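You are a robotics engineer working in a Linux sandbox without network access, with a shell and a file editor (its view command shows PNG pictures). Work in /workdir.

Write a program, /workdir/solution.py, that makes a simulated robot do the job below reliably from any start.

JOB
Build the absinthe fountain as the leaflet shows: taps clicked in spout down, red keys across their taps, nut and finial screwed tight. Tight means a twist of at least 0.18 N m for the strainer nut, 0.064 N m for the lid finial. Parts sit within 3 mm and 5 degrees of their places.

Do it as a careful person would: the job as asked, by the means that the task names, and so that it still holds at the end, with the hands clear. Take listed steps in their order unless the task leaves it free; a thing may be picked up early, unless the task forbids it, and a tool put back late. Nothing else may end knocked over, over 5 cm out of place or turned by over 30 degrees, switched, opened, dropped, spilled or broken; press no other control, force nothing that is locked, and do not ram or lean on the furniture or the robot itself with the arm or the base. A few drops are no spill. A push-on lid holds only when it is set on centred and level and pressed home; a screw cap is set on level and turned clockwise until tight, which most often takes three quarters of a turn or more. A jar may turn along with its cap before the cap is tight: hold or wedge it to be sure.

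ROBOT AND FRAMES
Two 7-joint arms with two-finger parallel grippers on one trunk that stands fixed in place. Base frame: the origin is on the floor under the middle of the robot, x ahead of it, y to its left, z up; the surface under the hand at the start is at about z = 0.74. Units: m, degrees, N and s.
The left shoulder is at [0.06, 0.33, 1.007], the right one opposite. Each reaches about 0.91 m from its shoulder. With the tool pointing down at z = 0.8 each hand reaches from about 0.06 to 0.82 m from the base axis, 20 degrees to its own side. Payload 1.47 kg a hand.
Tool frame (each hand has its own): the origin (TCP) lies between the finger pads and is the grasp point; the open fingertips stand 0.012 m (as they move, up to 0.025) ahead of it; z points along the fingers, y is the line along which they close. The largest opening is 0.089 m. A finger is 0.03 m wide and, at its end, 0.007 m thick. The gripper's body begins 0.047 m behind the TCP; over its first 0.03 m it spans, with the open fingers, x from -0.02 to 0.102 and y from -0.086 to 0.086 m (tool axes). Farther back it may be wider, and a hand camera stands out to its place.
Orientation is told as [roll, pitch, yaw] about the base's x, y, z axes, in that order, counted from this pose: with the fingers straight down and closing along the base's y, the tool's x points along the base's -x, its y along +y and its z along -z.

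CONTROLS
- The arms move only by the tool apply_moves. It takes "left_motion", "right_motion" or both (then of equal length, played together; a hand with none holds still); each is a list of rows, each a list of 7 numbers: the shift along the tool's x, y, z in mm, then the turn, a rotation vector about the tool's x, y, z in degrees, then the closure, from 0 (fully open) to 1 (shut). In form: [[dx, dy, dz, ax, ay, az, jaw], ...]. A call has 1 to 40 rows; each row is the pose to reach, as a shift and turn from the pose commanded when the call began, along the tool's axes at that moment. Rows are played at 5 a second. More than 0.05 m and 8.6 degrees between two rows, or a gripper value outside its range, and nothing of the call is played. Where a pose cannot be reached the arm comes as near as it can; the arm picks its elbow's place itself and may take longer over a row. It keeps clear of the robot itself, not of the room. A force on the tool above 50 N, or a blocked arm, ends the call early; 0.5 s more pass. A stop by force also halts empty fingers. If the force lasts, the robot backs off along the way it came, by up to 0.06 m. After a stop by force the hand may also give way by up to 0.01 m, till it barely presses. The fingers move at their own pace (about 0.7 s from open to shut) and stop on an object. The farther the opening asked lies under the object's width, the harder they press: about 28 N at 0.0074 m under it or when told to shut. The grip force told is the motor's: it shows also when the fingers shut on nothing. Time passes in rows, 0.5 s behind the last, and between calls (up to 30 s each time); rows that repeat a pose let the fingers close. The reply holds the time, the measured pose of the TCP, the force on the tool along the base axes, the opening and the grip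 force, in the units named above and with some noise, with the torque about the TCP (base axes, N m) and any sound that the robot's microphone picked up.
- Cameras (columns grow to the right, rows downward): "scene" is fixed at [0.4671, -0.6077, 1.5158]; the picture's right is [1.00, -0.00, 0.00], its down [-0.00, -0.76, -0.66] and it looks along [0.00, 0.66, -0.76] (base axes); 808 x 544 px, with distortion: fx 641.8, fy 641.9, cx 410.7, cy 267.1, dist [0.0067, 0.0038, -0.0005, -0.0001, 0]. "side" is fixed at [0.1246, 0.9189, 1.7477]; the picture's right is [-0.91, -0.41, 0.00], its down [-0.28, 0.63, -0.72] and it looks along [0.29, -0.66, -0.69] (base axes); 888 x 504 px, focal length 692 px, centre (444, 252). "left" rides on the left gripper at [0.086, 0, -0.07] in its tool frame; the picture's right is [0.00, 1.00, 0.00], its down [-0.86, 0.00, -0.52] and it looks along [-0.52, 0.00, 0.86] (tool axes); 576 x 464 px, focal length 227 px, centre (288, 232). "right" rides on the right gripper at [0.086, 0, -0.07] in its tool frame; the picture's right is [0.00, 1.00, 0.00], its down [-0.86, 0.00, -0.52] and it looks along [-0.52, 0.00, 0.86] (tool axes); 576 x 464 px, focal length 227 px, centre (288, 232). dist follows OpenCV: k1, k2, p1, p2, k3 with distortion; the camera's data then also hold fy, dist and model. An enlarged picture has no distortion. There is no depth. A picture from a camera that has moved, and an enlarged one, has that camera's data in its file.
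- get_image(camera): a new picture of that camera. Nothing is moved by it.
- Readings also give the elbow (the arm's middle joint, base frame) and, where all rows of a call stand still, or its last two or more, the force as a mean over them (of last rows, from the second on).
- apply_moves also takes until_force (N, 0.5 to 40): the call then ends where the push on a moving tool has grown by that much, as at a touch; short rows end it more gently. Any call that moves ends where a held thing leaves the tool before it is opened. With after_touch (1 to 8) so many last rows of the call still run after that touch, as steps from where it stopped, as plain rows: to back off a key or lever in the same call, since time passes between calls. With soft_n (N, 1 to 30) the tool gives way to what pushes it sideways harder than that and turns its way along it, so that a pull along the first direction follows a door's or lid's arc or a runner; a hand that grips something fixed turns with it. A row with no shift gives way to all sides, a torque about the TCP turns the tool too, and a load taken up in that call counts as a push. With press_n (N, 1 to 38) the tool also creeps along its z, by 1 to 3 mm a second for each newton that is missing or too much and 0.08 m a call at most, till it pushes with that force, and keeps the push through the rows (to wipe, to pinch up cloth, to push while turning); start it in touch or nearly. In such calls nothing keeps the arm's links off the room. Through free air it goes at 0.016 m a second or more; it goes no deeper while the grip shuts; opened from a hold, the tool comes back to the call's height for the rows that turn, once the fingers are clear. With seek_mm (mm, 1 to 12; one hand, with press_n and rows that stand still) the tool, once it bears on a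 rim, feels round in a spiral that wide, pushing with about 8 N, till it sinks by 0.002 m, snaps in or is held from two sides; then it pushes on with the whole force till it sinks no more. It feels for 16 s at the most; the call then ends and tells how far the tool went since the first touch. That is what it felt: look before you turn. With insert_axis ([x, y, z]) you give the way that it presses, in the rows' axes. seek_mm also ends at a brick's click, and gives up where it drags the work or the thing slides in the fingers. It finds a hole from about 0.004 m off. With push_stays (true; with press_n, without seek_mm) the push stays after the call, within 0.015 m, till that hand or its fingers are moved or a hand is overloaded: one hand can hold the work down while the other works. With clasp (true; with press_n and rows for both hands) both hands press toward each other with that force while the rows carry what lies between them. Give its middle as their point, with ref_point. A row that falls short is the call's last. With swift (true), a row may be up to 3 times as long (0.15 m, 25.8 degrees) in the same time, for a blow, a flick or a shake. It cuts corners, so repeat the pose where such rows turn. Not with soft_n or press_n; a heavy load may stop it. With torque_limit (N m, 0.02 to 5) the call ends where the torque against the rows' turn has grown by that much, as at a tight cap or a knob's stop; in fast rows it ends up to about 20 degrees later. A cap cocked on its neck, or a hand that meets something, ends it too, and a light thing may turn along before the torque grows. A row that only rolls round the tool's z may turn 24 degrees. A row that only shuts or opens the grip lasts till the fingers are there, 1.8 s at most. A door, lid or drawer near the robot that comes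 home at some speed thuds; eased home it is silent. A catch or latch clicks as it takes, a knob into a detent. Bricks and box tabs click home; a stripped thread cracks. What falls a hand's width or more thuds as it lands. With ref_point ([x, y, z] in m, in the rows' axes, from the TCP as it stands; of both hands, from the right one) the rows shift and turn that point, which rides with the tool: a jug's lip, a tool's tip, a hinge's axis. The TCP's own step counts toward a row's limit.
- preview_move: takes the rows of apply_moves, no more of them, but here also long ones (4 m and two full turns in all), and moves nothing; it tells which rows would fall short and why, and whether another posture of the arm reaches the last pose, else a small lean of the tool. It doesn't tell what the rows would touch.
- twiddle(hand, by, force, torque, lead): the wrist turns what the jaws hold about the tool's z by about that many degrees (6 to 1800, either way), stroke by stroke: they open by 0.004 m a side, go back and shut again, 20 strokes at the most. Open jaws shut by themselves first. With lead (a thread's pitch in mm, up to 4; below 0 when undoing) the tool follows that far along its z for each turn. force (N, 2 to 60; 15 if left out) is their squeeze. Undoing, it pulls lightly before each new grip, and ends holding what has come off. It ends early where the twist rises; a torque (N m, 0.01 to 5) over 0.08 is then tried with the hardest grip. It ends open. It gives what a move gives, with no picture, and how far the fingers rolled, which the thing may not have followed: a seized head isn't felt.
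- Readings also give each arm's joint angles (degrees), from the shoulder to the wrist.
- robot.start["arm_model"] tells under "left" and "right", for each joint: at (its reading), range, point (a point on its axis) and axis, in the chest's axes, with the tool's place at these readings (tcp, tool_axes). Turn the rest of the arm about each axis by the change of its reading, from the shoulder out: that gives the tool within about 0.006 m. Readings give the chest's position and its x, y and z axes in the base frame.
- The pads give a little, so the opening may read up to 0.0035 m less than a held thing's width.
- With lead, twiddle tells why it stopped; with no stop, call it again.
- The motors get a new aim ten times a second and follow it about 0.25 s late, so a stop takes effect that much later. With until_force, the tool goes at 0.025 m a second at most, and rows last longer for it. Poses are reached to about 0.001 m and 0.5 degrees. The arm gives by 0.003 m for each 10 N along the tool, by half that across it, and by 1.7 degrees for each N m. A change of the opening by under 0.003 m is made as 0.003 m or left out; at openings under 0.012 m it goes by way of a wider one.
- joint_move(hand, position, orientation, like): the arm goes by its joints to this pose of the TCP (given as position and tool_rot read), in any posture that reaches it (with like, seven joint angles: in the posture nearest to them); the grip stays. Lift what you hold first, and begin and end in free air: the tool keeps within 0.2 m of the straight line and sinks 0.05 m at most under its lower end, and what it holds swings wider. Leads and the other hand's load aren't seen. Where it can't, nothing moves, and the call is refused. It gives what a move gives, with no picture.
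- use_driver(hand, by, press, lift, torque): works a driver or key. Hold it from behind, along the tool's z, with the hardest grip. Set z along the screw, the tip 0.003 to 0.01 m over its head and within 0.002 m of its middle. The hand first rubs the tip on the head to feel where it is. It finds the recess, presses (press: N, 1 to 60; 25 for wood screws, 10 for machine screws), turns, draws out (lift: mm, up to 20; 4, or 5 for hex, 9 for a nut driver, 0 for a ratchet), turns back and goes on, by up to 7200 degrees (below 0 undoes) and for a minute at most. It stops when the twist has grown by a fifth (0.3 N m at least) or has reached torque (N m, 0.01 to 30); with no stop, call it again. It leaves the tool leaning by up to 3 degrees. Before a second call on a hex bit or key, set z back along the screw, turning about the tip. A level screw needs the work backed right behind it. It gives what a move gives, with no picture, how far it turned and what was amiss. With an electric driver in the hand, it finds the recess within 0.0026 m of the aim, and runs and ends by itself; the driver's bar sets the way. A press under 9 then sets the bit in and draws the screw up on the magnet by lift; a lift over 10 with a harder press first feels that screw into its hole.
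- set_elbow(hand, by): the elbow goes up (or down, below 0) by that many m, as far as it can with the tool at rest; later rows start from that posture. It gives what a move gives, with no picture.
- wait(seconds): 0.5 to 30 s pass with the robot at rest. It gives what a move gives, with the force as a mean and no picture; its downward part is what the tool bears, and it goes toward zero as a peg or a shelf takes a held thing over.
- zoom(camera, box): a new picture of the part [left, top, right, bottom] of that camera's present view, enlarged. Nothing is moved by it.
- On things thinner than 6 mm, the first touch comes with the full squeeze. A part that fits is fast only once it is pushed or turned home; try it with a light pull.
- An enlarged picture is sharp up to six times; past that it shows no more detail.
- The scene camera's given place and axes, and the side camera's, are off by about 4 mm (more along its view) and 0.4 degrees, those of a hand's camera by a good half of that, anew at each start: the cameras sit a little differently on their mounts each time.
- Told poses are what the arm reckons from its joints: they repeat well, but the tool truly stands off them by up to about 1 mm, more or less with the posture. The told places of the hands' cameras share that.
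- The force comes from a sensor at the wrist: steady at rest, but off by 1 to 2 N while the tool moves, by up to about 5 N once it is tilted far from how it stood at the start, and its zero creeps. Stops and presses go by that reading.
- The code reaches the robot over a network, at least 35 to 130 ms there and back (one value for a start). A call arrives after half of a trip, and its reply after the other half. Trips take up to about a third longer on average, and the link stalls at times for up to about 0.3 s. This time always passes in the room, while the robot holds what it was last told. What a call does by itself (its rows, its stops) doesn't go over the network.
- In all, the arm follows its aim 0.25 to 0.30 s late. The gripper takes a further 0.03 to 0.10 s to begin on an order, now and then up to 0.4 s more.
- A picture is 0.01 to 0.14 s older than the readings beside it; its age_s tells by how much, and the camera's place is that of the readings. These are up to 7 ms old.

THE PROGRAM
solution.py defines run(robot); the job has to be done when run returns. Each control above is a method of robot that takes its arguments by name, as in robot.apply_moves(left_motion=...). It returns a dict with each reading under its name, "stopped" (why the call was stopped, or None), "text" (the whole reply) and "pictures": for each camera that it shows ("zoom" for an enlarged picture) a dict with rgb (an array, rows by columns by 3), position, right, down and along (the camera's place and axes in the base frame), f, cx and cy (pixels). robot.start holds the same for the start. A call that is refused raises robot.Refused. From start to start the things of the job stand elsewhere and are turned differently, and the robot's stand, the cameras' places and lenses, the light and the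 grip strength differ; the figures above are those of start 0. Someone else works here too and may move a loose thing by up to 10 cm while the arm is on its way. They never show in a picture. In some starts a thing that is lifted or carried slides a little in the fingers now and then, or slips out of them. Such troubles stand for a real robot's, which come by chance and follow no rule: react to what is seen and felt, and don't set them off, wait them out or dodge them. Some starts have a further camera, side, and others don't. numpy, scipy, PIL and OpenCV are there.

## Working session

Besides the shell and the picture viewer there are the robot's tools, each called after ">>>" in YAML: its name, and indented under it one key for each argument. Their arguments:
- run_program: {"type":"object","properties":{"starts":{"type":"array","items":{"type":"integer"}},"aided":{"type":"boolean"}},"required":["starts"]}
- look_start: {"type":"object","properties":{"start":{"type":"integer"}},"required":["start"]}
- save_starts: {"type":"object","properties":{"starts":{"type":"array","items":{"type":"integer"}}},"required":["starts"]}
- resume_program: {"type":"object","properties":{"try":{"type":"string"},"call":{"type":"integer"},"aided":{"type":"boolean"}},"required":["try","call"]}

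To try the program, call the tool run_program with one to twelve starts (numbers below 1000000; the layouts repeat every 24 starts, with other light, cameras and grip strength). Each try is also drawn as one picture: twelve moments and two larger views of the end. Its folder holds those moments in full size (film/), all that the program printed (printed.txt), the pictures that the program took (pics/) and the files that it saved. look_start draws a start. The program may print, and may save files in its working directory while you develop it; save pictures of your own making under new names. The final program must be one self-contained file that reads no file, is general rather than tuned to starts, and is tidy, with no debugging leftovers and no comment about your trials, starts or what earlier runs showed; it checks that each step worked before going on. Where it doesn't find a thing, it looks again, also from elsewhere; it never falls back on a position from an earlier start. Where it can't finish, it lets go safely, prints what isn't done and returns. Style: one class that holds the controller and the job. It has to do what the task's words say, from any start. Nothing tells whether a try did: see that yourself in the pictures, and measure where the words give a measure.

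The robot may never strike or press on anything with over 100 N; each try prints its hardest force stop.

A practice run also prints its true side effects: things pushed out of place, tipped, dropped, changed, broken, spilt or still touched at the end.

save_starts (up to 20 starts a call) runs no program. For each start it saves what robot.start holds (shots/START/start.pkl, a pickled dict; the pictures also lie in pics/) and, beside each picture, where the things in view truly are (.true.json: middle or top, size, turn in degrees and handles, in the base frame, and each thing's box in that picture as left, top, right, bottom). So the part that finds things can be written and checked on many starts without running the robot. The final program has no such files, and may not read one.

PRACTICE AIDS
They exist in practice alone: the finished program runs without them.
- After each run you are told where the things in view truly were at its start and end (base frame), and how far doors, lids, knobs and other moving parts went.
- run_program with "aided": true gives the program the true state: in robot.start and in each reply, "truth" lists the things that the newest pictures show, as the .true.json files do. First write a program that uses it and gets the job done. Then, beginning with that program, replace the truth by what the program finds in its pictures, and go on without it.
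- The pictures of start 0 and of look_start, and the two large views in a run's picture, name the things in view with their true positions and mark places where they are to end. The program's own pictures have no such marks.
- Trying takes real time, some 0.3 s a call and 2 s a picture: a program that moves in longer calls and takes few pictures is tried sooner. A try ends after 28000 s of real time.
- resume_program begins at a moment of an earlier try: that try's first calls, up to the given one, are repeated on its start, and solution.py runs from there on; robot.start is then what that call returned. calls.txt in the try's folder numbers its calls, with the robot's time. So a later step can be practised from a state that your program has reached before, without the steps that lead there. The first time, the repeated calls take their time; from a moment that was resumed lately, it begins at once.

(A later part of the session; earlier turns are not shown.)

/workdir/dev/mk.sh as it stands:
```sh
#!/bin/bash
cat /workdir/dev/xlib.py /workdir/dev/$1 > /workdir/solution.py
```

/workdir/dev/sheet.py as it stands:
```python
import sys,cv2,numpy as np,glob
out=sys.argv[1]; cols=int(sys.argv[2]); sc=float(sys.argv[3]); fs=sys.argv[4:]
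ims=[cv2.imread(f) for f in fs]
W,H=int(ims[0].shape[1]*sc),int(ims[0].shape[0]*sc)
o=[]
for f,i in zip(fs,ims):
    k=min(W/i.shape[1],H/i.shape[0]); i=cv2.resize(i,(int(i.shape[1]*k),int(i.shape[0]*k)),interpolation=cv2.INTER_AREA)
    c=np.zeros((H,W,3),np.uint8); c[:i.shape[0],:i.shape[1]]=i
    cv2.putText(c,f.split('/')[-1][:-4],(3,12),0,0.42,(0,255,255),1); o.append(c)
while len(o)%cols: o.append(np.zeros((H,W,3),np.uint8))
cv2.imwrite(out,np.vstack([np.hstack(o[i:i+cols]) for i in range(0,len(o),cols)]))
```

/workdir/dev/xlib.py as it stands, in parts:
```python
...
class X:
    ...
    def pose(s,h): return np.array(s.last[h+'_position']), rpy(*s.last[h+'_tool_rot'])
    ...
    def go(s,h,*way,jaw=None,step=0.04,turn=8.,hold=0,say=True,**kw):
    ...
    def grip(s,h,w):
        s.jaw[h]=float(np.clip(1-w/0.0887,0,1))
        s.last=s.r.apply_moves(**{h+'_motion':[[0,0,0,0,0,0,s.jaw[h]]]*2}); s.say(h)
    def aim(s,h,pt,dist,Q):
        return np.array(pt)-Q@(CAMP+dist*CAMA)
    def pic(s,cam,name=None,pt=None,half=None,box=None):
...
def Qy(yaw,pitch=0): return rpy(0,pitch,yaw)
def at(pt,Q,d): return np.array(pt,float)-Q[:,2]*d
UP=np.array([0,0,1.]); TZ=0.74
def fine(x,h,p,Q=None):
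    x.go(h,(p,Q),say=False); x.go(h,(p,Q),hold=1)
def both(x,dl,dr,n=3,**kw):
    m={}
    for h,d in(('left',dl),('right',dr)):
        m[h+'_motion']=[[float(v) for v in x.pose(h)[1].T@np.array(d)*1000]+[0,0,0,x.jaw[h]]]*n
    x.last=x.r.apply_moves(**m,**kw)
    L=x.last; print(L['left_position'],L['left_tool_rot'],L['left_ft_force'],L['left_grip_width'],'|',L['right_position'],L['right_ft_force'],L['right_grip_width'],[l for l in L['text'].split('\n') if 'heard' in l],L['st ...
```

```bash
cd /workdir; ls runs/016_start0 runs/016_start0/pics; ls tmp pics | head -80; cat shots/0/pics/*scene*.true.json | head -80
```

```text
runs/016_start0:
calls.txt
film
film.png
pics
printed.txt
solution.py
x_i0.pkl
x_i0.png
x_i1.pkl
x_i1.png
x_t0.pkl
x_t0.png
x_t1.pkl
x_t1.png
x_t2.pkl
x_t2.png

runs/016_start0/pics:
064_zoom.json
064_zoom.png
068_zoom.json
068_zoom.png
071_zoom.json
071_zoom.png
076_zoom.json
076_zoom.png
077_zoom.json
077_zoom.png
pics:

tmp:
a.png
b.png
c.png
m.py
m.txt
sc0.png
sc1.png
sc2.png
{"time_s": 0.0, "things": [{"name": "stem sleeve", "centre": [0.747, 0.102, 0.79], "size": [0.032, 0.032, 0.1], "yaw": -127.0, "tilt": 0, "foot_top_z": [0.74, 0.84], "box": [578, 201, 612, 261]}, {"name": "tap hub", "centre": [0.734, -0.205, 0.755], "size": [0.054, 0.054, 0.03], "yaw": 86.0, "tilt": 0, "foot_top_z": [0.74, 0.77], "box": [596, 397, 649, 447]}, {"name": "tap key", "centre": [0.484, -0.231, 0.756], "size": [0.024, 0.015, 0.032], "yaw": -24.0, "tilt": 0, "foot_top_z": [0.74, 0.772], "box": [420, 428, 439, 446]}, {"name": "tap key", "centre": [0.375, -0.135, 0.756], "size": [0.024, 0.015, 0.032], "yaw": 171.0, "tilt": 0, "foot_top_z": [0.74, 0.772], "box": [339, 365, 357, 382]}, {"name": "tap key", "centre": [0.716, 0.025, 0.756], "size": [0.024, 0.015, 0.032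], "yaw": 16.0, "tilt": 0, "foot_top_z": [0.74, 0.772], "box": [571, 274, 588, 292]}, {"name": "tap key", "centre": [0.496, 0.023, 0.756], "size": [0.024, 0.015, 0.032], "yaw": -84.0, "tilt": 0, "foot_top_z": [0.74, 0.772], "box": [430, 273, 439, 293]}, {"name": "bowl seal", "centre": [0.542, -0.246, 0.744], "size": [0.042, 0.042, 0.008], "yaw": -179.0, "tilt": 0, "foot_top_z": [0.74, 0.748], "box": [458, 437, 493, 472]}, {"name": "fountain bowl", "centre": [0.7, 0.233, 0.782], "size": [0.104, 0.104, 0.085], "yaw": -132.0, "tilt": 0, "foot_top_z": [0.74, 0.825], "box": [520, 142, 588, 211]}, {"name": "fountain lid", "centre": [0.547, 0.33, 0.765], "size": [0.108, 0.108, 0.051], "yaw": 90.0, "tilt": 0, "foot_top_z": [0.74, 0.791], "box": [429, 141, 488, 179]}, {"name": "drip tap", "centre": [0.418, 0.281, 0.761], "size": [0.019, 0.03, 0.09], "yaw": -84.0, "tilt": 90, "foot_top_z": [0.746, 0.776]}, {"name": "drip tap", "centre": [0.424, 0.229, 0.761], "size": [0.019, 0.03, 0.09], "yaw": -84.0, "tilt": 90, "foot_top_z": [0.746, 0.776], "box": [396, 186, 401, 192]}, {"name": "drip tap", "centre": [0.429, 0.177, 0.761], "size": [0.019, 0.03, 0.09], "yaw": -84.0, "tilt": 90, "foot_top_z": [0.746, 0.776], "box": [393, 206, 420, 215]}, {"name": "drip tap", "centre": [0.434, 0.126, 0.761], "size": [0.019, 0.03, 0.09], "yaw": -84.0, "tilt": 90, "foot_top_z": [0.746, 0.776], "box": [388, 225, 423, 241]}, {"name": "strainer nut", "centre": [0.523, -0.067, 0.752], "size": [0.026, 0.026, 0.068], "yaw": -173.0, "tilt": 88, "foot_top_z": [0.738, 0.767], "box": [430, 322, 479, 345]}, {"name": "lid finial", "centre": [0.653, -0.169, 0.751], "size": [0.023, 0.023, 0.033], "yaw": 165.0, "tilt": 100, "foot_top_z": [0.733, 0.768], "box": [546, 383, 569, 409]}, {"name": "tap holder", "centre":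 [0.432, 0.204, 0.748], "size": [0.21, 0.06, 0.016], "yaw": -84.0, "tilt": 0, "foot_top_z": [0.74, 0.756], "box": [383, 172, 419, 256]}]}
```

```bash
cd /workdir; python dev/sheet.py tmp/a.png 3 0.8 runs/016_start0/x_t0.png runs/016_start0/x_t1.png runs/016_start0/x_t2.png runs/016_start0/x_i0.png runs/016_start0/x_i1.png; for i in 6 7 8; do echo "== e$i"; cat dev/e$i.py; done; ls runs/002_start0 runs/004_start0
```

```text
== e6
def run(robot):
    x=X(robot); F=np.array([0.620,0.040,0.74])
    p,Q=x.pose('right')
    for i,dz in enumerate([0.01,0.02,0.04,0.06,0.09,0.12,0.16,0.2]):
        x.go('right',(p+UP*dz,Q),step=0.01,hold=2)
        x.pic('right',f'l{i}')
        if x.last['stopped']: print(x.last['text']); break
== e7
def run(robot):
    x=X(robot); F=np.array([0.6205,0.040,0.74])
    x.grip('right',0.089)
    Q=Qy(-8,-20); S=np.array([0.737,-0.207,0.755]); g=at(S,Q,0.011)+UP*0.004
    x.go('right',(g+UP*0.05,Q)); fine(x,'right',g,Q)
    x.grip('right',0); x.go('right',(g+UP*0.21,Q),step=0.02)
    Q=Qy(0,-20);T=F+[0,0,0.015+0.2]; g=at(T,Q,0.011)+UP*0.004; fine(x,'right',g,Q)
    x.pic('right','hub1')
    x.go('right',(g-UP*0.07,Q),until_force=6,step=0.003)
    x.grip('right',0.089); x.go('right',(at(x.pose('right')[0],Q,0.06),Q))
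    Q=Qy(0,-55); x.go('right',(x.aim('right',F+[0,0,0.15],0.22,Q),Q))
    x.pic('right','hub3',F+[0,0,0.15],0.06)
    x.go('right',([0.45,-0.3,1.05],Qy(0)))
    # tap
    a=np.array([math.cos(math.radians(6)),math.sin(math.radians(6)),0]); B=np.array([0.434,0.126,0.762])-a*0.015
    Q=Qy(6); g=B+UP*0.017
    x.grip('left',0.034)
    x.go('left',(g+UP*0.1,Q),(g+UP*0.04,Q)); x.pic('left','t0',B+a*0.015,0.06); fine(x,'left',g,Q)
    x.grip('left',0); x.pic('left','t1');x.go('left',(g+UP*0.16,Q),step=0.015); x.pic('left','t2')
== e8
def run(robot):
    x=X(robot); F=np.array([0.620,0.040,0.74])
    Q=Qy(0); g=F+[-0.027-0.045,0,0.153+0.015]
    Qr=Qy(80,-55); x.go('right',([0.55,-0.25,1.0],Qy(40,-30)),(x.aim('right',F+[-0.03,0,0.153],0.25,Qr),Qr))
    fine(x,'left',g-[0.02,0,0],Q)
    x.pic('left','i0',F+[-0.035,0,0.153],0.03); x.pic('right','i1',F+[-0.04,0,0.153],0.06)
    for i,d in enumerate([-0.012,-0.008,-0.005,-0.003,-0.001,0.001,0.003,0.006,0.009]):
        x.go('left',(g+[d,0,0],Q),step=0.002,hold=2)
        x.pic('right',f'j{i}',F+[-0.04,0,0.153],0.06)
    x.grip('left',0.04); x.go('left',(g+[0,0,0.06],Q))
    x.pic('right',f'j9',F+[-0.04,0,0.153],0.06)
runs/002_start0:
calls.txt
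film
film.png
pics
printed.txt
solution.py

runs/004_start0:
calls.txt
film
film.png
pics
printed.txt
solution.py
x_leaf.pkl
x_leaf.png
x_leaf00.pkl
x_leaf00.png
x_leaf01.pkl
x_leaf01.png
x_leaf02.pkl
x_leaf02.png
x_leaf10.pkl
x_leaf10.png
x_leaf11.pkl
x_leaf11.png
x_leaf12.pkl
x_leaf12.png
x_leaf20.pkl
x_leaf20.png
x_leaf21.pkl
x_leaf21.png
x_leaf22.pkl
x_leaf22.png
```

View /workdir/tmp/a.png

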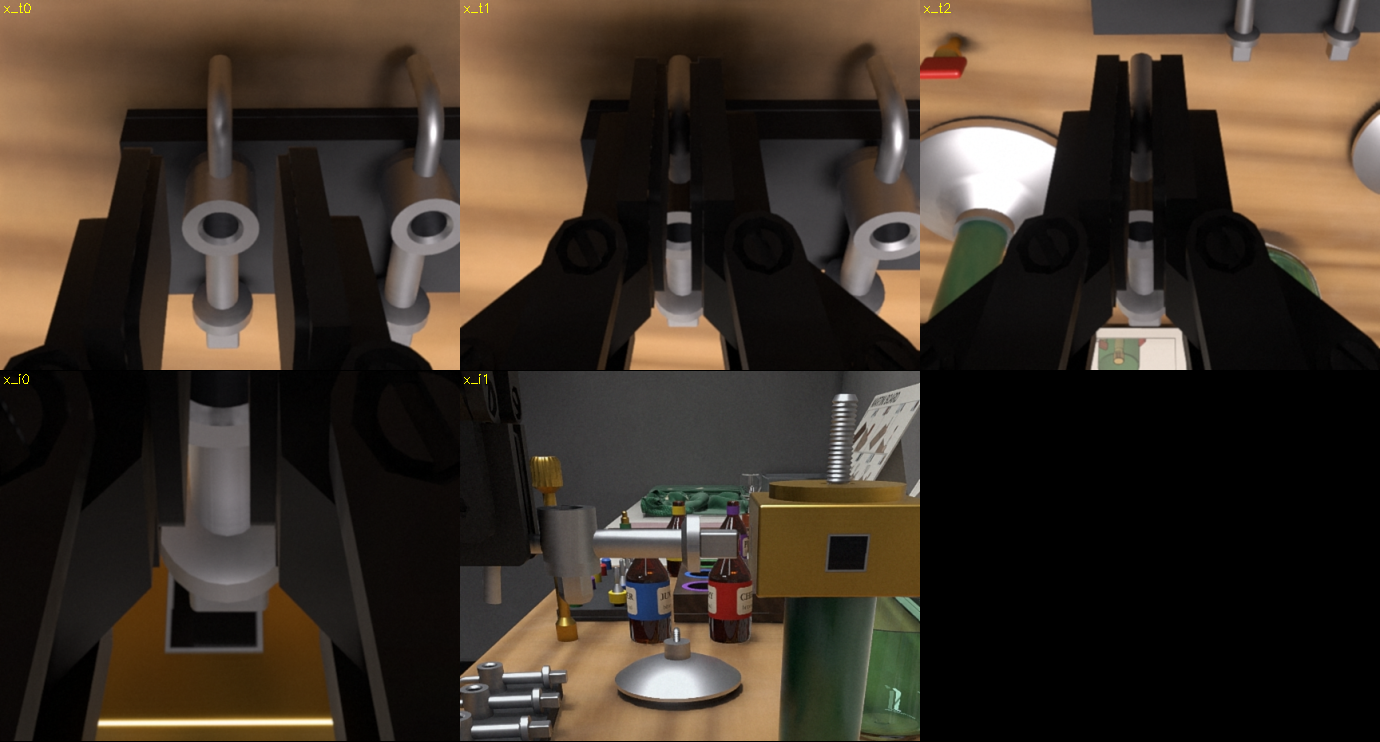

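```bash
cd /workdir; cat > dev/e12.py <<'E'
def run(robot):
    x=X(robot); F=np.array([0.620,0.040,0.74]); x.jaw['left']=1
    Q=Qy(0); g=F+[-0.027-0.045-0.0258,0.000,0.153+0.018+0.000]
    fine(x,'left',g-[0.018,0,0],Q)
    x.pic('right','i1',F+[-0.05,0,0.153],0.06);x.pic('left','i0',F+[-0.035,0,0.153],0.03)
    x.go('left',(g+[-0.002,0,0],Q),step=0.002,until_force=3)
    x.pic('right','i2',F+[-0.05,0,0.153],0.06);x.pic('left','i3',F+[-0.035,0,0.153],0.03)
    Qr=Qy(-90,80); S=F+[0,0,0.108]
    x.grip('right',0.06)
    x.go('right',(at(S,Qr,0.05),Qr)); fine(x,'right',at(S,Qr,0.008),Qr); x.grip('right',0)
    x.pic('right','i4'); x.pic('scene','s',F+[-0.04,0,0.153],0.25)
    for i in range(14):
        both(x,[0.0015,0,0],[-0.0015,0,0])
        if 'heard' in x.last['text'] or x.last['left_ft_force'][0]<-42: break
    x.pic('right','i5'); x.pic('left','i6',F+[-0.035,0,0.153],0.03)
E
dev/mk.sh e12.py
```

```text
(no output)
```

>>> resume_program:
  try: "016_start0"
  call: 57

```text
start 0: the program ran to its end; ended at 117 s after 28 calls; force stops 0; side effects: af stem is still touched; af tap3 is still touched; picture: runs/017_start0/film.png
truly, at the start (base frame, m): stem sleeve middle [0.747, 0.102, 0.79], turned -127.0 degrees; tap hub middle [0.734, -0.205, 0.755], turned 86.0 degrees; tap key middle [0.484, -0.231, 0.756], turned -24.0 degrees; tap key middle [0.375, -0.135, 0.756], turned 171.0 degrees; tap key middle [0.716, 0.025, 0.756], turned 16.0 degrees; tap key middle [0.496, 0.023, 0.756], turned -84.0 degrees; bowl seal middle [0.542, -0.246, 0.744], turned -179.0 degrees; fountain bowl middle [0.7, 0.233, 0.782], turned -132.0 degrees; fountain lid middle [0.547, 0.33, 0.765], turned 90.0 degrees; drip tap middle [0.418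, 0.281, 0.761], turned -84.0 degrees; drip tap middle [0.424, 0.229, 0.761], turned -84.0 degrees; drip tap middle [0.429, 0.177, 0.761], turned -84.0 degrees; drip tap middle [0.434, 0.126, 0.761], turned -84.0 degrees; strainer nut middle [0.523, -0.067, 0.752], turned -173.0 degrees; lid finial middle [0.653, -0.169, 0.751], turned 165.0 degrees; tap holder middle [0.432, 0.204, 0.748], turned -84.0 degrees
truly, at the end (base frame, m): stem sleeve middle [0.616, 0.038, 0.83], turned -127.0 degrees; tap hub middle [0.617, 0.038, 0.896], turned 92.0 degrees; tap key middle [0.484, -0.231, 0.756], turned -24.0 degrees; tap key middle [0.375, -0.135, 0.756], turned 171.0 degrees; tap key middle [0.716, 0.025, 0.756], turned 16.0 degrees; tap key middle [0.496, 0.023, 0.756], turned -84.0 degrees; bowl seal middle [0.542, -0.246, 0.744], turned -179.0 degrees; fountain bowl middle [0.7, 0.233, 0.782], turned -132.0 degrees; fountain lid middle [0.547, 0.33, 0.765], turned 90.0 degrees; drip tap middle [0.418, 0.281, 0.761], turned -84.0 degrees; drip tap middle [0.424, 0.229, 0.761], turned -84.0 degrees; drip tap middle [0.429, 0.177, 0.761], turned -84.0 degrees; drip tap middle [0.558, 0.036, 0.887], turned -88.0 degrees; strainer nut middle [0.523, -0.067, 0.752], turned -173.0 degrees; lid finial middle [0.653, -0.169, 0.751], turned 165.0 degrees; fountain foot middle [0.617, 0.038, 0.837], turned -87.0 degrees
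t=93.3 left p=[0.5044, 0.0396, 0.9109] r=[-0.1, -0.1, -0.4] F=[0.0, -0.4, -0.2] M=[0.05, 0.03, 0.01] w=0.0061 g=27.1 err=[ 0.2 -0.4 -0.1]  
t=96.1 left p=[0.5187, 0.0402, 0.9106] r=[-0.1, -0.1, 0.1] F=[-0.8, -0.6, 0.3] M=[0.07, 0.04, -0.01] w=0.0061 g=27.3 err=[-1.5  0.2 -0.4] stopped in row 8 (left hand): the force on the tool changed by as much 
t=98.0 right p=[0.5808, -0.1214, 0.8399] r=[29.6, 89.8, -60.8] F=[0.1, 0.1, 0.0] M=[0.0, 0.06, 0.03] w=0.06 g=0.1   
t=99.2 right p=[0.6199, -0.01, 0.8562] r=[-1.1, 80.1, -90.9] F=[-0.3, 0.0, 0.1] M=[-0.02, 0.06, -0.03] w=0.06 g=0.0 err=[-0.1 -0.8 -0.5]  
t=101.3 right p=[0.6202, 0.0317, 0.849] r=[-1.0, 80.3, -91.1] F=[0.2, 0.1, 0.0] M=[0.0, 0.07, 0.05] w=0.06 g=0.0 err=[ 0.2 -0.4 -0.4]  
t=102.8 right p=[0.6202, 0.0315, 0.8493] r=[-0.3, 80.3, -90.5] F=[2.8, 0.8, 0.0] M=[0.02, 0.04, 0.03] w=0.0316 g=27.8   
[0.5191, 0.0397, 0.9103] [-0.1, 0.1, 0.1] [-4.2, -0.5, 1.0] 0.0061 | [0.6197, 0.0313, 0.8493] [4.6, 1.4, 0.0] 0.0316 [] 
[0.5194, 0.0396, 0.9109] [-0.1, 0.4, 0.0] [-6.2, -0.6, 1.1] 0.0061 | [0.6192, 0.0313, 0.8491] [5.3, 1.1, -0.1] 0.0316 [] 
[0.5196, 0.0393, 0.9097] [0.0, 0.5, -0.1] [-8.8, -0.4, 1.6] 0.0061 | [0.619, 0.0313, 0.8491] [10.5, 3.0, -0.1] 0.0316 [] 
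[0.5198, 0.0391, 0.9093] [0.0, 0.8, -0.1] [-10.9, -0.2, 1.2] 0.0061 | [0.619, 0.0314, 0.8491] [13.4, 4.3, 0.0] 0.0316 [] 
[0.5199, 0.0391, 0.9086] [0.1, 1.1, -0.1] [-15.3, 0.4, 2.5] 0.0061 | [0.6188, 0.0314, 0.8491] [18.8, 6.0, 0.0] 0.0316 [] 
[0.5198, 0.038, 0.9083] [0.0, 1.3, -0.1] [-17.0, 0.4, 2.5] 0.0061 | [0.6184, 0.0311, 0.8491] [19.8, 5.5, -0.6] 0.0316 [] 
[0.5201, 0.0367, 0.9075] [-0.1, 1.5, -0.1] [-19.6, 0.0, 1.9] 0.0064 | [0.6175, 0.0306, 0.8491] [21.9, 7.0, -0.6] 0.0316 [] 
[0.521, 0.0366, 0.9071] [-0.1, 1.5, -0.1] [-20.8, -1.1, 2.4] 0.0064 | [0.617, 0.0303, 0.8491] [26.0, 8.6, -1.5] 0.0316 [] 
[0.5212, 0.0361, 0.907] [-0.1, 1.8, -0.1] [-24.2, -0.7, 2.3] 0.0064 | [0.6167, 0.03, 0.8493] [27.8, 7.9, -1.6] 0.0316 [] 
[0.521, 0.0354, 0.9071] [-0.2, 1.9, -0.1] [-26.7, -0.5, 3.2] 0.0064 | [0.6158, 0.0297, 0.8492] [30.0, 8.6, -2.0] 0.0313 [] 
[0.5217, 0.0348, 0.9072] [-0.2, 1.9, -0.1] [-30.6, -0.4, 5.9] 0.0064 | [0.6154, 0.0293, 0.8493] [33.8, 9.9, -3.2] 0.0313 ['heard: snap']
```

View /workdir/runs/004_start0/x_leaf.png

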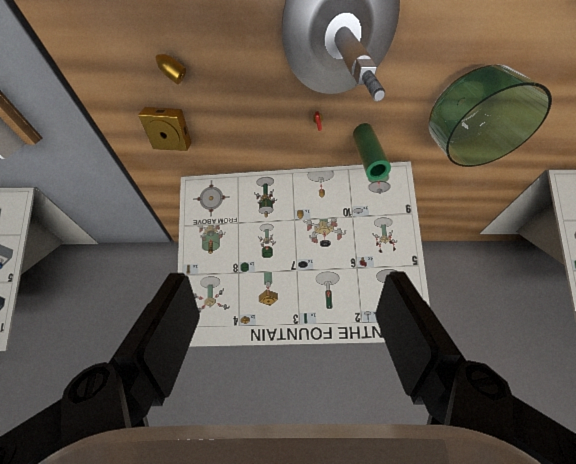

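```bash
cd /workdir; tail -3 runs/017_start0/calls.txt; cat > dev/e13.py <<'E'
def run(robot):
    x=X(robot); F=np.array([0.617,0.038,0.74]); x.jaw={'left':1,'right':1}
    both(x,[-0.002,0,0],[0.0,0,0])
    x.grip('left',0.03); x.grip('right',0.06)
    p,Q=x.pose('right'); x.go('right',(at(p,Q,0.14),Q))
    p,Q=x.pose('left'); x.go('left',(p+UP*0.06,Q))
    x.pic('left','a0',F+[-0.06,0,0.153],0.06); x.pic('right','a1',F+[-0.06,0,0.153],0.08)
    K=np.array([0.484,-0.231,0.74]); Q=Qy(-24)
    x.go('right',([0.5,-0.22,0.95],Qy(-60,40)),(K+UP*0.12,Q)); x.grip('right',0.025)
    x.go('left',([0.45,0.3,1.05],Qy(0)))
    x.pic('right','k0',K+UP*0.016,0.04)
    fine(x,'right',K+UP*(0.020+0.025),Q); x.pic('right','k1',K+UP*0.016,0.04)
    x.grip('right',0); x.pic('right','k2',K+UP*0.016,0.04)
    x.go('right',(K+UP*0.24,Q),step=0.02); x.pic('right','k3',K+UP*0.21,0.04)
    V=np.array([0.543,0.0355,0.893]); Q=Qy(-88)
    fine(x,'right',V+UP*(0.010+0.045+0.005),Q);x.pic('right','k4',V+UP*0.016,0.04)
    Ql=Qy(-70,70); x.go('left',([0.45,0.3,1.05],Qy(60,40)))
    Ql=Qy(110,75); x.go('left',(x.aim('left',V+UP*0.01,0.22,Ql),Ql)); x.pic('left','k5',V+UP*0.016,0.05)
E
dev/mk.sh e13.py
```

```text
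83 117.0 s apply_moves
84 117.1 s get_image
85 117.2 s zoom
```

>>> resume_program:
  try: "017_start0"
  call: 83

```text
start 0: the program ran to its end; ended at 147 s after 24 calls; force stops 0; side effects: af key0 is still touched; picture: runs/018_start0/film.png
truly, at the start (base frame, m): stem sleeve middle [0.747, 0.102, 0.79], turned -127.0 degrees; tap hub middle [0.734, -0.205, 0.755], turned 86.0 degrees; tap key middle [0.484, -0.231, 0.756], turned -24.0 degrees; tap key middle [0.375, -0.135, 0.756], turned 171.0 degrees; tap key middle [0.716, 0.025, 0.756], turned 16.0 degrees; tap key middle [0.496, 0.023, 0.756], turned -84.0 degrees; bowl seal middle [0.542, -0.246, 0.744], turned -179.0 degrees; fountain bowl middle [0.7, 0.233, 0.782], turned -132.0 degrees; fountain lid middle [0.547, 0.33, 0.765], turned 90.0 degrees; drip tap middle [0.418, 0.281, 0.761], turned -84.0 degrees; drip tap middle [0.424, 0.229, 0.761], turned -84.0 degrees; drip tap middle [0.429, 0.177, 0.761], turned -84.0 degrees; drip tap middle [0.434, 0.126, 0.761], turned -84.0 degrees; strainer nut middle [0.523, -0.067, 0.752], turned -173.0 degrees; lid finial middle [0.653, -0.169, 0.751], turned 165.0 degrees; tap holder middle [0.432, 0.204, 0.748], turned -84.0 degrees
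truly, at the end (base frame, m): stem sleeve middle [0.607, 0.038, 0.83], turned -127.0 degrees; tap hub middle [0.608, 0.039, 0.895], turned 92.0 degrees; tap key middle [0.543, 0.038, 0.924], turned -88.0 degrees; tap key middle [0.375, -0.135, 0.756], turned 171.0 degrees; tap key middle [0.716, 0.025, 0.756], turned 16.0 degrees; tap key middle [0.496, 0.023, 0.756], turned -84.0 degrees; bowl seal middle [0.542, -0.246, 0.744], turned -179.0 degrees; fountain bowl middle [0.7, 0.233, 0.782], turned -132.0 degrees; fountain lid middle [0.547, 0.33, 0.765], turned 90.0 degrees; drip tap middle [0.418, 0.281, 0.761], turned -84.0 degrees; drip tap middle [0.424, 0.229, 0.761], turned -84.0 degrees; drip tap middle [0.429, 0.177, 0.761], turned -84.0 degrees; drip tap middle [0.549, 0.037, 0.889], turned -88.0 degrees; strainer nut middle [0.523, -0.067, 0.752], turned -173.0 degrees; lid finial middle [0.653, -0.169, 0.751], turned 165.0 degrees; fountain foot middle [0.608, 0.039, 0.837], turned -85.0 degrees
[0.521, 0.035, 0.9071] [-0.2, 1.9, -0.1] [-27.6, -1.1, 4.0] 0.0064 | [0.6147, 0.0291, 0.8492] [31.0, 8.7, -2.6] 0.0313 [] 
t=119.7 left p=[0.5337, 0.0399, 0.9108] r=[-0.2, -0.1, -0.1] F=[-0.1, -0.5, 0.0] M=[0.05, -0.01, -0.01] w=0.0299 g=0.0   
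t=121.6 right p=[0.6072, 0.03, 0.849] r=[0.2, 80.1, -90.2] F=[0.4, 0.0, -0.1] M=[0.01, 0.07, 0.08] w=0.0597 g=0.2   
t=123.0 right p=[0.6036, -0.1054, 0.8733] r=[0.3, 80.1, -89.6] F=[0.1, 0.3, -0.1] M=[0.01, 0.07, 0.03] w=0.0597 g=0.0 err=[-2.6  2.5  0.2]  
t=124.2 left p=[0.5333, 0.0399, 0.9712] r=[-0.2, -0.1, -0.1] F=[0.4, -1.0, -0.1] M=[0.12, 0.08, 0.0] w=0.0299 g=0.1 err=[-0.2  0.1  0.2]  
t=128.0 right p=[0.4844, -0.2318, 0.8608] r=[-0.1, 0.3, -24.1] F=[0.1, -0.1, 0.0] M=[0.0, 0.02, 0.01] w=0.0597 g=0.1 err=[ 0.4 -0.8  0.8]  
t=129.4 right p=[0.4844, -0.2318, 0.8606] r=[-0.1, 0.3, -24.1] F=[0.2, -0.1, 0.1] M=[0.02, 0.03, 0.01] w=0.0249 g=0.2   
t=131.8 left p=[0.449, 0.2993, 1.0496] r=[-0.2, -0.1, 0.2] F=[0.0, -0.6, 0.1] M=[0.07, 0.02, 0.0] w=0.0299 g=0.1 err=[-1.  -0.7 -0.4]  
t=134.0 right p=[0.4848, -0.2311, 0.786] r=[0.0, -0.1, -24.2] F=[0.0, 0.0, 0.1] M=[-0.01, 0.0, 0.01] w=0.0249 g=0.1 err=[ 0.8 -0.1  1. ]  
t=135.6 right p=[0.4847, -0.2311, 0.7859] r=[0.0, -0.1, -24.2] F=[0.0, 0.0, 0.0] M=[0.0, 0.01, 0.01] w=0.0061 g=26.7   
t=138.4 right p=[0.483, -0.2317, 0.9798] r=[0.1, 0.0, -24.0] F=[0.1, 0.2, 0.0] M=[-0.03, 0.02, 0.01] w=0.0061 g=27.1 err=[-1.  -0.7 -0.2]  
t=142.0 right p=[0.5426, 0.0372, 0.9536] r=[0.2, 0.1, -87.9] F=[0.1, 0.0, -0.1] M=[0.0, 0.02, 0.0] w=0.0061 g=27.0 err=[-0.4  1.7  0.6]  
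t=144.6 left p=[0.4499, 0.2997, 1.0505] r=[0.3, 39.8, 59.9] F=[0.4, -0.9, -0.1] M=[0.08, 0.06, -0.07] w=0.0299 g=0.0 err=[-0.1 -0.3  0.5]  
t=146.8 left p=[0.5069, 0.1369, 0.9609] r=[-0.1, 75.3, 110.1] F=[0.8, -1.5, -1.8] M=[-0.19, -0.05, -0.03] w=0.0299 g=0.1 err=[0.5 0.8 0.5]
```

```bash
cd /workdir; d=runs/018_start0; python dev/sheet.py tmp/a.png 4 0.7 $d/x_a0.png $d/x_a1.png $d/x_k0.png $d/x_k1.png $d/x_k2.png $d/x_k3.png $d/x_k4.png $d/x_k5.png; tail -3 $d/calls.txt
```

```text
105 144.6 s apply_moves
106 146.8 s apply_moves
107 146.9 s zoom
```

View /workdir/tmp/a.png

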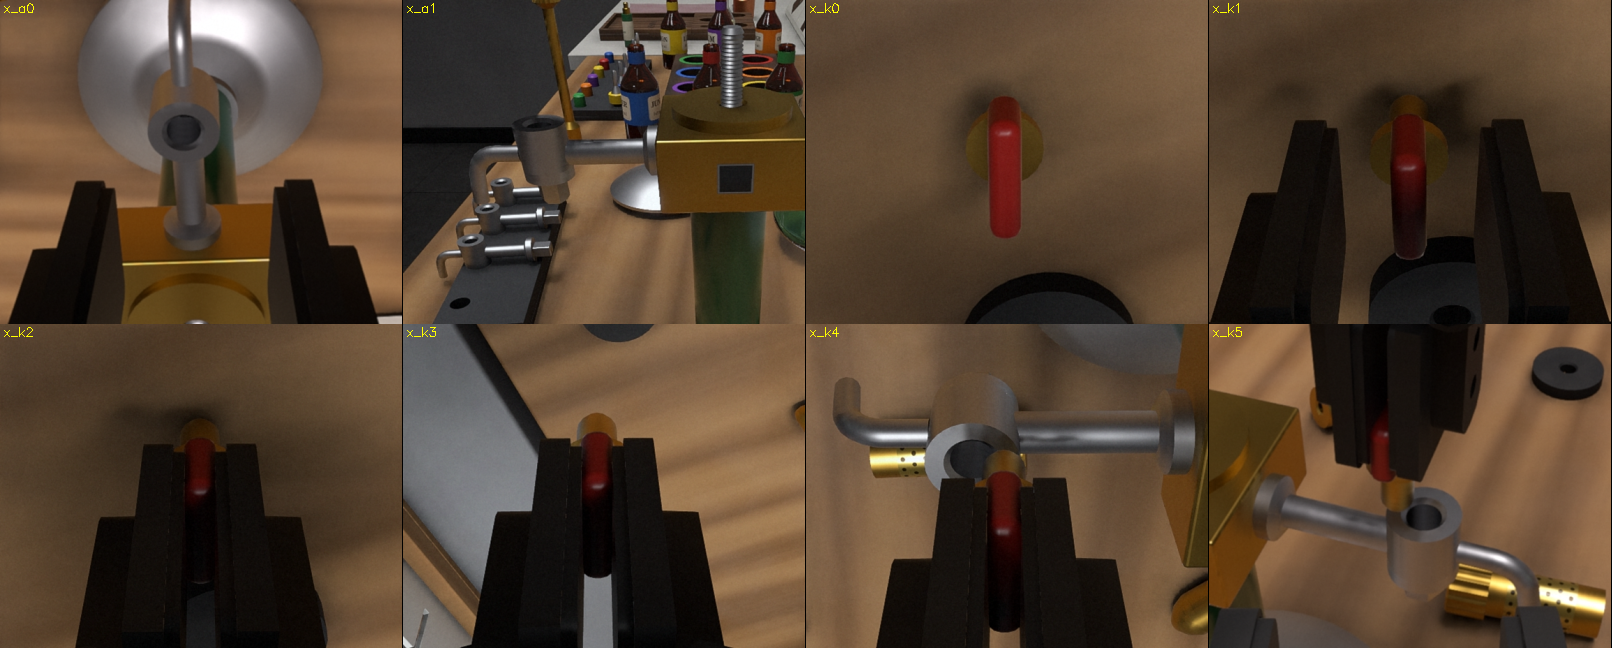

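```bash
cd /workdir; cat > dev/e14.py <<'E'
def run(robot):
    x=X(robot); F=np.array([0.608,0.039,0.74]); x.jaw={'left':0.66,'right':1}
    V=np.array([0.534,0.0365,0.893]); Q=Qy(-88)
    fine(x,'right',V+UP*(0.010+0.045+0.005),Q);x.pic('right','k4',V+UP*0.016,0.04); x.pic('left','k5',V+UP*0.016,0.05)
    x.go('right',(V+UP*0.030,Q),step=0.002,until_force=3); x.pic('left','k6',V+UP*0.016,0.05)
    x.go('right',(V+UP*0.030,Q),step=0.001,until_force=10); x.pic('left','k7',V+UP*0.016,0.05)
    x.grip('right',0.025); x.go('right',(V+UP*0.12,Q)); x.pic('left','k8',V+UP*0.016,0.05); x.pic('right','k9',V+UP*0.016,0.05)
    x.go('left',([0.45,0.3,1.05],Qy(60,40)),([0.45,0.3,1.05],Qy(0,0)))
    S=np.array([0.542,-0.246,0.74]); Q=Qy(0)
    x.grip('right',0.06)
    x.go('right',(S+UP*0.2,Q),(S+UP*0.07,Q)); x.pic('right','s0',S,0.05); fine(x,'right',S+UP*0.0255,Q); x.grip('right',0); x.pic('right','s1',S,0.05)
    x.go('right',(S+UP*0.24,Q),step=0.02); fine(x,'right',F+UP*(0.2+0.0255),Q); x.pic('right','s2',F+UP*0.19,0.05)
    x.go('right',(F+UP*0.18,Q),step=0.002,until_force=3); x.pic('right','s3',F+UP*0.17,0.05)
    x.grip('right',0.06); x.go('right',(F+UP*0.28,Q)); x.pic('right','s4',F+UP*0.17,0.05)
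    x.go('right',([0.45,-0.3,1.05],Q))
    B=np.array([0.7,0.233,0.74]); x.grip('left',0.04); Q=Qy(0,0)
    g=B+[0,0.050,0.085-0.005]
    x.go('left',(g+UP*0.08,Q)); x.pic('left','b0'); fine(x,'left',g,Q); x.grip('left',0); x.pic('left','b1')
    x.go('left',(g+UP*0.22,Q),step=0.02); x.pic('left','b2')
    g=F+[0,0.050,0.085-0.005+0.203]; fine(x,'left',g,Q); x.pic('left','b3'); x.pic('left','b4',F+UP*0.2,0.05)
    Qr=Qy(-90,90); x.go('right',([0.6,-0.2,0.98],Qy(-90,50)),([0.6,-0.14,0.87],Qr)); x.pic('right','b5',F+UP*0.22,0.08)
E
dev/mk.sh e14.py
```

```text
(no output)
```

>>> resume_program:
  try: "018_start0"
  call: 106

```text
start 0: the program ran to its end; ended at 205 s after 45 calls; force stops 0; side effects: af bowl is still touched; picture: runs/019_start0/film.png
truly, at the start (base frame, m): stem sleeve middle [0.747, 0.102, 0.79], turned -127.0 degrees; tap hub middle [0.734, -0.205, 0.755], turned 86.0 degrees; tap key middle [0.484, -0.231, 0.756], turned -24.0 degrees; tap key middle [0.375, -0.135, 0.756], turned 171.0 degrees; tap key middle [0.716, 0.025, 0.756], turned 16.0 degrees; tap key middle [0.496, 0.023, 0.756], turned -84.0 degrees; bowl seal middle [0.542, -0.246, 0.744], turned -179.0 degrees; fountain bowl middle [0.7, 0.233, 0.782], turned -132.0 degrees; fountain lid middle [0.547, 0.33, 0.765], turned 90.0 degrees; drip tap middle [0.418, 0.281, 0.761], turned -84.0 degrees; drip tap middle [0.424, 0.229, 0.761], turned -84.0 degrees; drip tap middle [0.429, 0.177, 0.761], turned -84.0 degrees; drip tap middle [0.434, 0.126, 0.761], turned -84.0 degrees; strainer nut middle [0.523, -0.067, 0.752], turned -173.0 degrees; lid finial middle [0.653, -0.169, 0.751], turned 165.0 degrees; tap holder middle [0.432, 0.204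, 0.748], turned -84.0 degrees
truly, at the end (base frame, m): stem sleeve middle [0.607, 0.038, 0.83], turned -127.0 degrees; tap hub middle [0.608, 0.039, 0.895], turned 93.0 degrees; tap key middle [0.598, -0.185, 0.747], turned -157.0 degrees; tap key middle [0.375, -0.135, 0.756], turned 171.0 degrees; tap key middle [0.716, 0.025, 0.756], turned 16.0 degrees; tap key middle [0.496, 0.023, 0.756], turned -84.0 degrees; bowl seal middle [0.608, 0.039, 0.914], turned -178.0 degrees; fountain bowl middle [0.608, 0.04, 0.985], turned -133.0 degrees; fountain lid middle [0.547, 0.33, 0.765], turned 90.0 degrees; drip tap middle [0.418, 0.281, 0.761], turned -84.0 degrees; drip tap middle [0.424, 0.229, 0.761], turned -84.0 degrees; drip tap middle [0.429, 0.177, 0.761], turned -84.0 degrees; drip tap middle [0.549, 0.035, 0.889], turned -87.0 degrees; strainer nut middle [0.524, -0.091, 0.752], turned -89.0 degrees; lid finial middle [0.653, -0.169, 0.751], turned 166.0 degrees; fountain foot middle [0.608, 0.039, 0.837], turned -85.0 degrees
=[-0.01, 0.03, 0.0] w=0.0249 g=0.1 err=[ 0.4 -0.1  0. ]  
t=159.7 left p=[0.4501, 0.3002, 1.0509] r=[-0.2, -0.2, -0.1] F=[0.0, -0.3, 0.2] M=[0.06, 0.02, 0.0] w=0.0299 g=0.0 err=[0.1 0.2 0.9]  
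t=161.0 right p=[0.5341, 0.0362, 1.0127] r=[-0.3, 0.0, -88.1] F=[0.0, 0.0, -0.1] M=[0.01, -0.01, 0.01] w=0.06 g=0.1   
t=164.8 right p=[0.5421, -0.2453, 0.8099] r=[0.2, 0.0, 0.0] F=[0.2, 0.0, 0.2] M=[0.01, 0.01, 0.0] w=0.06 g=0.1 err=[ 0.1  0.7 -0.1]  
t=167.0 right p=[0.5421, -0.246, 0.7653] r=[0.3, 0.0, -0.1] F=[0.1, 0.0, 0.0] M=[0.01, 0.02, 0.01] w=0.06 g=0.1 err=[ 0.1  0.  -0.2]  
t=168.6 right p=[0.542, -0.246, 0.7655] r=[0.3, 0.0, -0.1] F=[-0.2, 0.0, 0.3] M=[0.0, -0.01, 0.01] w=0.0403 g=27.3   
t=171.6 right p=[0.5409, -0.2456, 0.9798] r=[-0.2, -0.2, 0.0] F=[0.0, 0.0, -0.3] M=[0.0, -0.01, 0.0] w=0.0403 g=26.9 err=[-1.1  0.4 -0.2]  
t=174.9 right p=[0.6074, 0.0394, 0.965] r=[0.1, 0.5, 0.0] F=[0.1, -0.1, -0.2] M=[0.03, 0.0, 0.01] w=0.0403 g=27.3 err=[-0.6  0.4 -0.5]  
t=179.1 right p=[0.6079, 0.0396, 0.9361] r=[0.0, 0.1, 0.0] F=[0.2, 0.0, 0.7] M=[0.03, -0.02, 0.01] w=0.0403 g=28.3 err=[-0.1  0.6 16.1] stopped in row 18 (right hand): the force on the tool changed by as mu 
t=180.7 right p=[0.6079, 0.0396, 0.9361] r=[0.0, 0.2, 0.0] F=[0.0, 0.0, 0.0] M=[0.01, -0.01, 0.01] w=0.0603 g=0.1   
t=182.1 right p=[0.6079, 0.0384, 1.0203] r=[0.2, -0.1, 0.0] F=[-0.2, 0.1, 0.5] M=[-0.01, -0.01, 0.01] w=0.0603 g=0.0 err=[-0.1 -0.6  0.3]  
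t=185.2 right p=[0.4501, -0.3006, 1.0502] r=[0.1, -0.2, 0.0] F=[0.0, -0.4, 0.3] M=[0.04, 0.0, 0.01] w=0.0603 g=0.0 err=[ 0.1 -0.6  0.2]  
t=186.9 left p=[0.4502, 0.2999, 1.0509] r=[-0.2, -0.1, 0.0] F=[0.5, -0.5, 0.0] M=[0.07, 0.09, 0.01] w=0.04 g=0.0   
t=189.3 left p=[0.6994, 0.2827, 0.9001] r=[-0.2, 0.0, -0.1] F=[0.3, 0.3, 0.2] M=[-0.05, 0.07, 0.0] w=0.04 g=0.1 err=[-0.6 -0.3  0.1]  
t=191.7 left p=[0.6994, 0.2831, 0.8202] r=[-0.2, 0.1, 0.0] F=[0.3, -0.5, 0.3] M=[0.06, 0.07, 0.0] w=0.04 g=0.0 err=[-0.6  0.1  0.2]  
t=193.3 left p=[0.6998, 0.2831, 0.82] r=[-0.2, 0.1, 0.0] F=[0.6, -1.0, 0.0] M=[0.07, 0.12, 0.02] w=0.0055 g=27.0   
t=196.5 left p=[0.6984, 0.2824, 1.0395] r=[0.1, -0.2, 0.0] F=[0.7, -0.5, -2.3] M=[0.18, 0.12, 0.01] w=0.0055 g=27.4 err=[-1.6 -0.6 -0.5]  
t=199.8 left p=[0.6081, 0.0892, 1.0225] r=[0.0, 0.1, 0.0] F=[0.3, -0.3, -2.0] M=[0.15, 0.07, 0.01] w=0.0055 g=27.3 err=[ 0.1  0.2 -0.5]  
t=204.5 right p=[0.6, -0.1403, 0.8702] r=[-158.7, 89.7, 111.3] F=[-0.3, 0.1, -0.1] M=[0.02, 0.07, -0.01] w=0.0603 g=0.1 err=[ 0.  -0.3  0.2]
```

```bash
cd /workdir; d=runs/019_start0; python dev/sheet.py tmp/a.png 6 0.55 $d/x_k[4-9].png $d/x_s?.png $d/x_b?.png; tail -3 $d/calls.txt
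```

```text
149 200.1 s zoom
150 204.5 s apply_moves
151 204.6 s zoom
```

View /workdir/tmp/a.png

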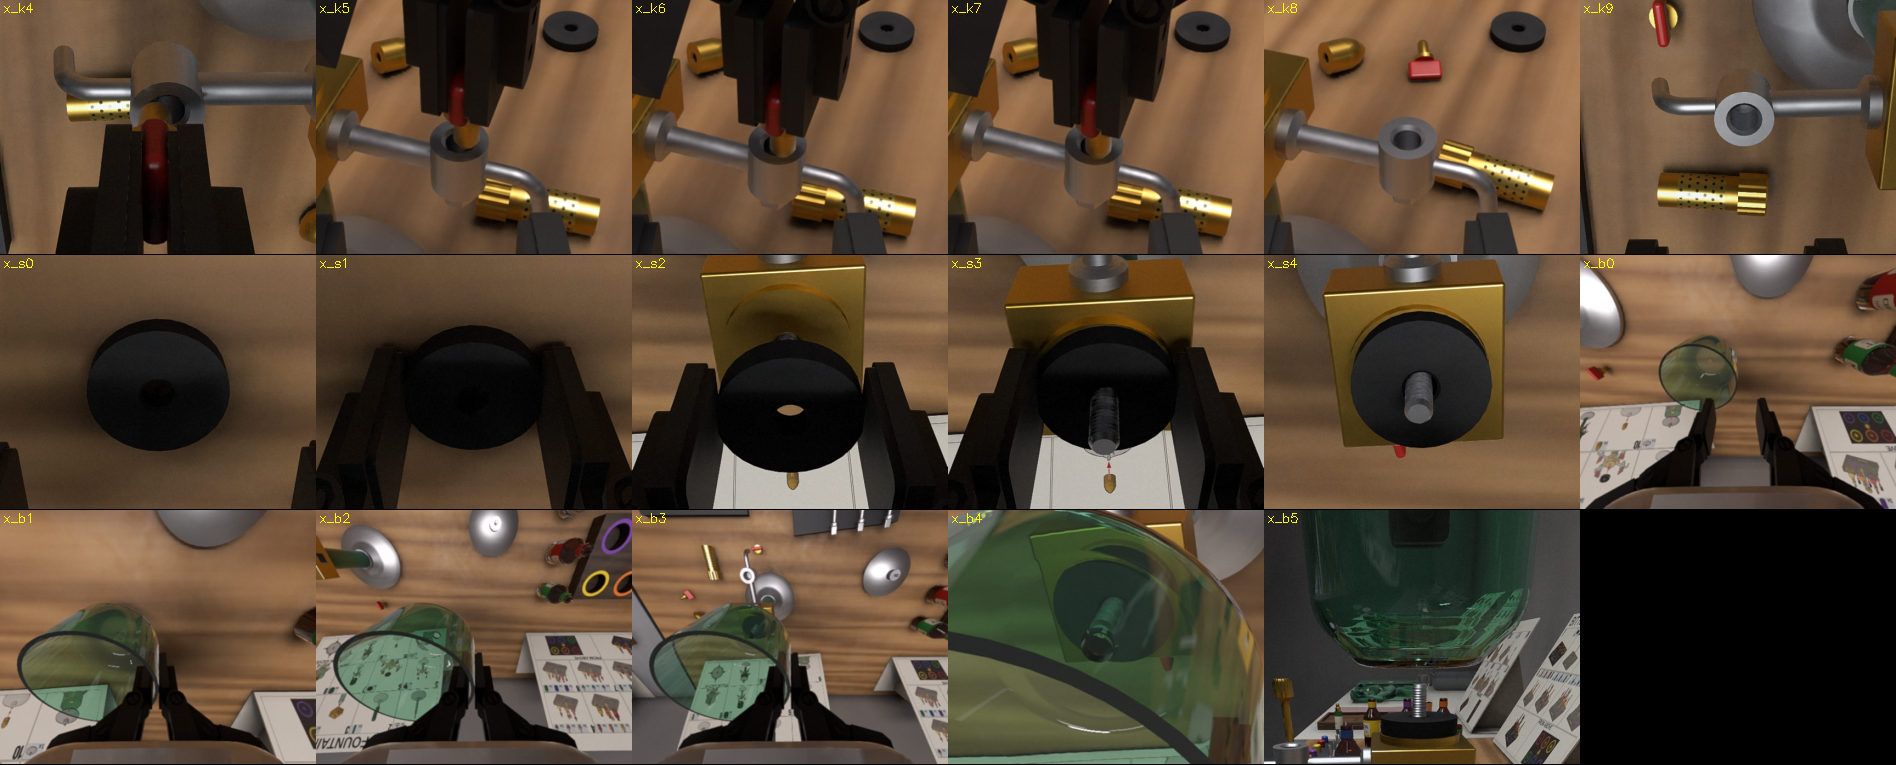

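```bash
cd /workdir; cat > dev/e15.py <<'E'
def run(robot):
    x=X(robot); F=np.array([0.608,0.039,0.74]); x.jaw={'left':1,'right':0.32}
    Q=Qy(0);g=F+[0,0.0495,0.085-0.005+0.203]; fine(x,'left',g,Q)
    x.go('left',(g-UP*0.035,Q),step=0.002,until_force=4); x.pic('right','b5',F+UP*0.22,0.08)
    x.grip('left',0.03); x.go('left',(g+UP*0.06,Q)); x.pic('left','b6',F+UP*0.22,0.08)
    x.go('left',([0.45,0.3,1.1],Q))
    N=np.array([0.524,-0.091,0.752])
    x.go('right',([0.55,-0.25,0.95],Qy(-90,50)),([0.5,-0.15,0.9],Qy(0,0)))
    P=x.pic('right','n0',N,0.06)
    x.grip('right',0.045)
    Q=Qy(2,0); fine(x,'right',N+[-0.0,0,0.0135],Q); x.pic('right','n1',N,0.06); x.grip('right',0); x.pic('right','n2',N,0.06)
    x.go('right',(N+UP*0.1,Q),step=0.02)
    x.go('right',([0.50,-0.3,0.85],Qy(180-360+90,0)),([0.50,-0.3,0.85],Qy(-150,0)))
    x.pic('right','n3')
E
dev/mk.sh e15.py
```

```text
(no output)
```

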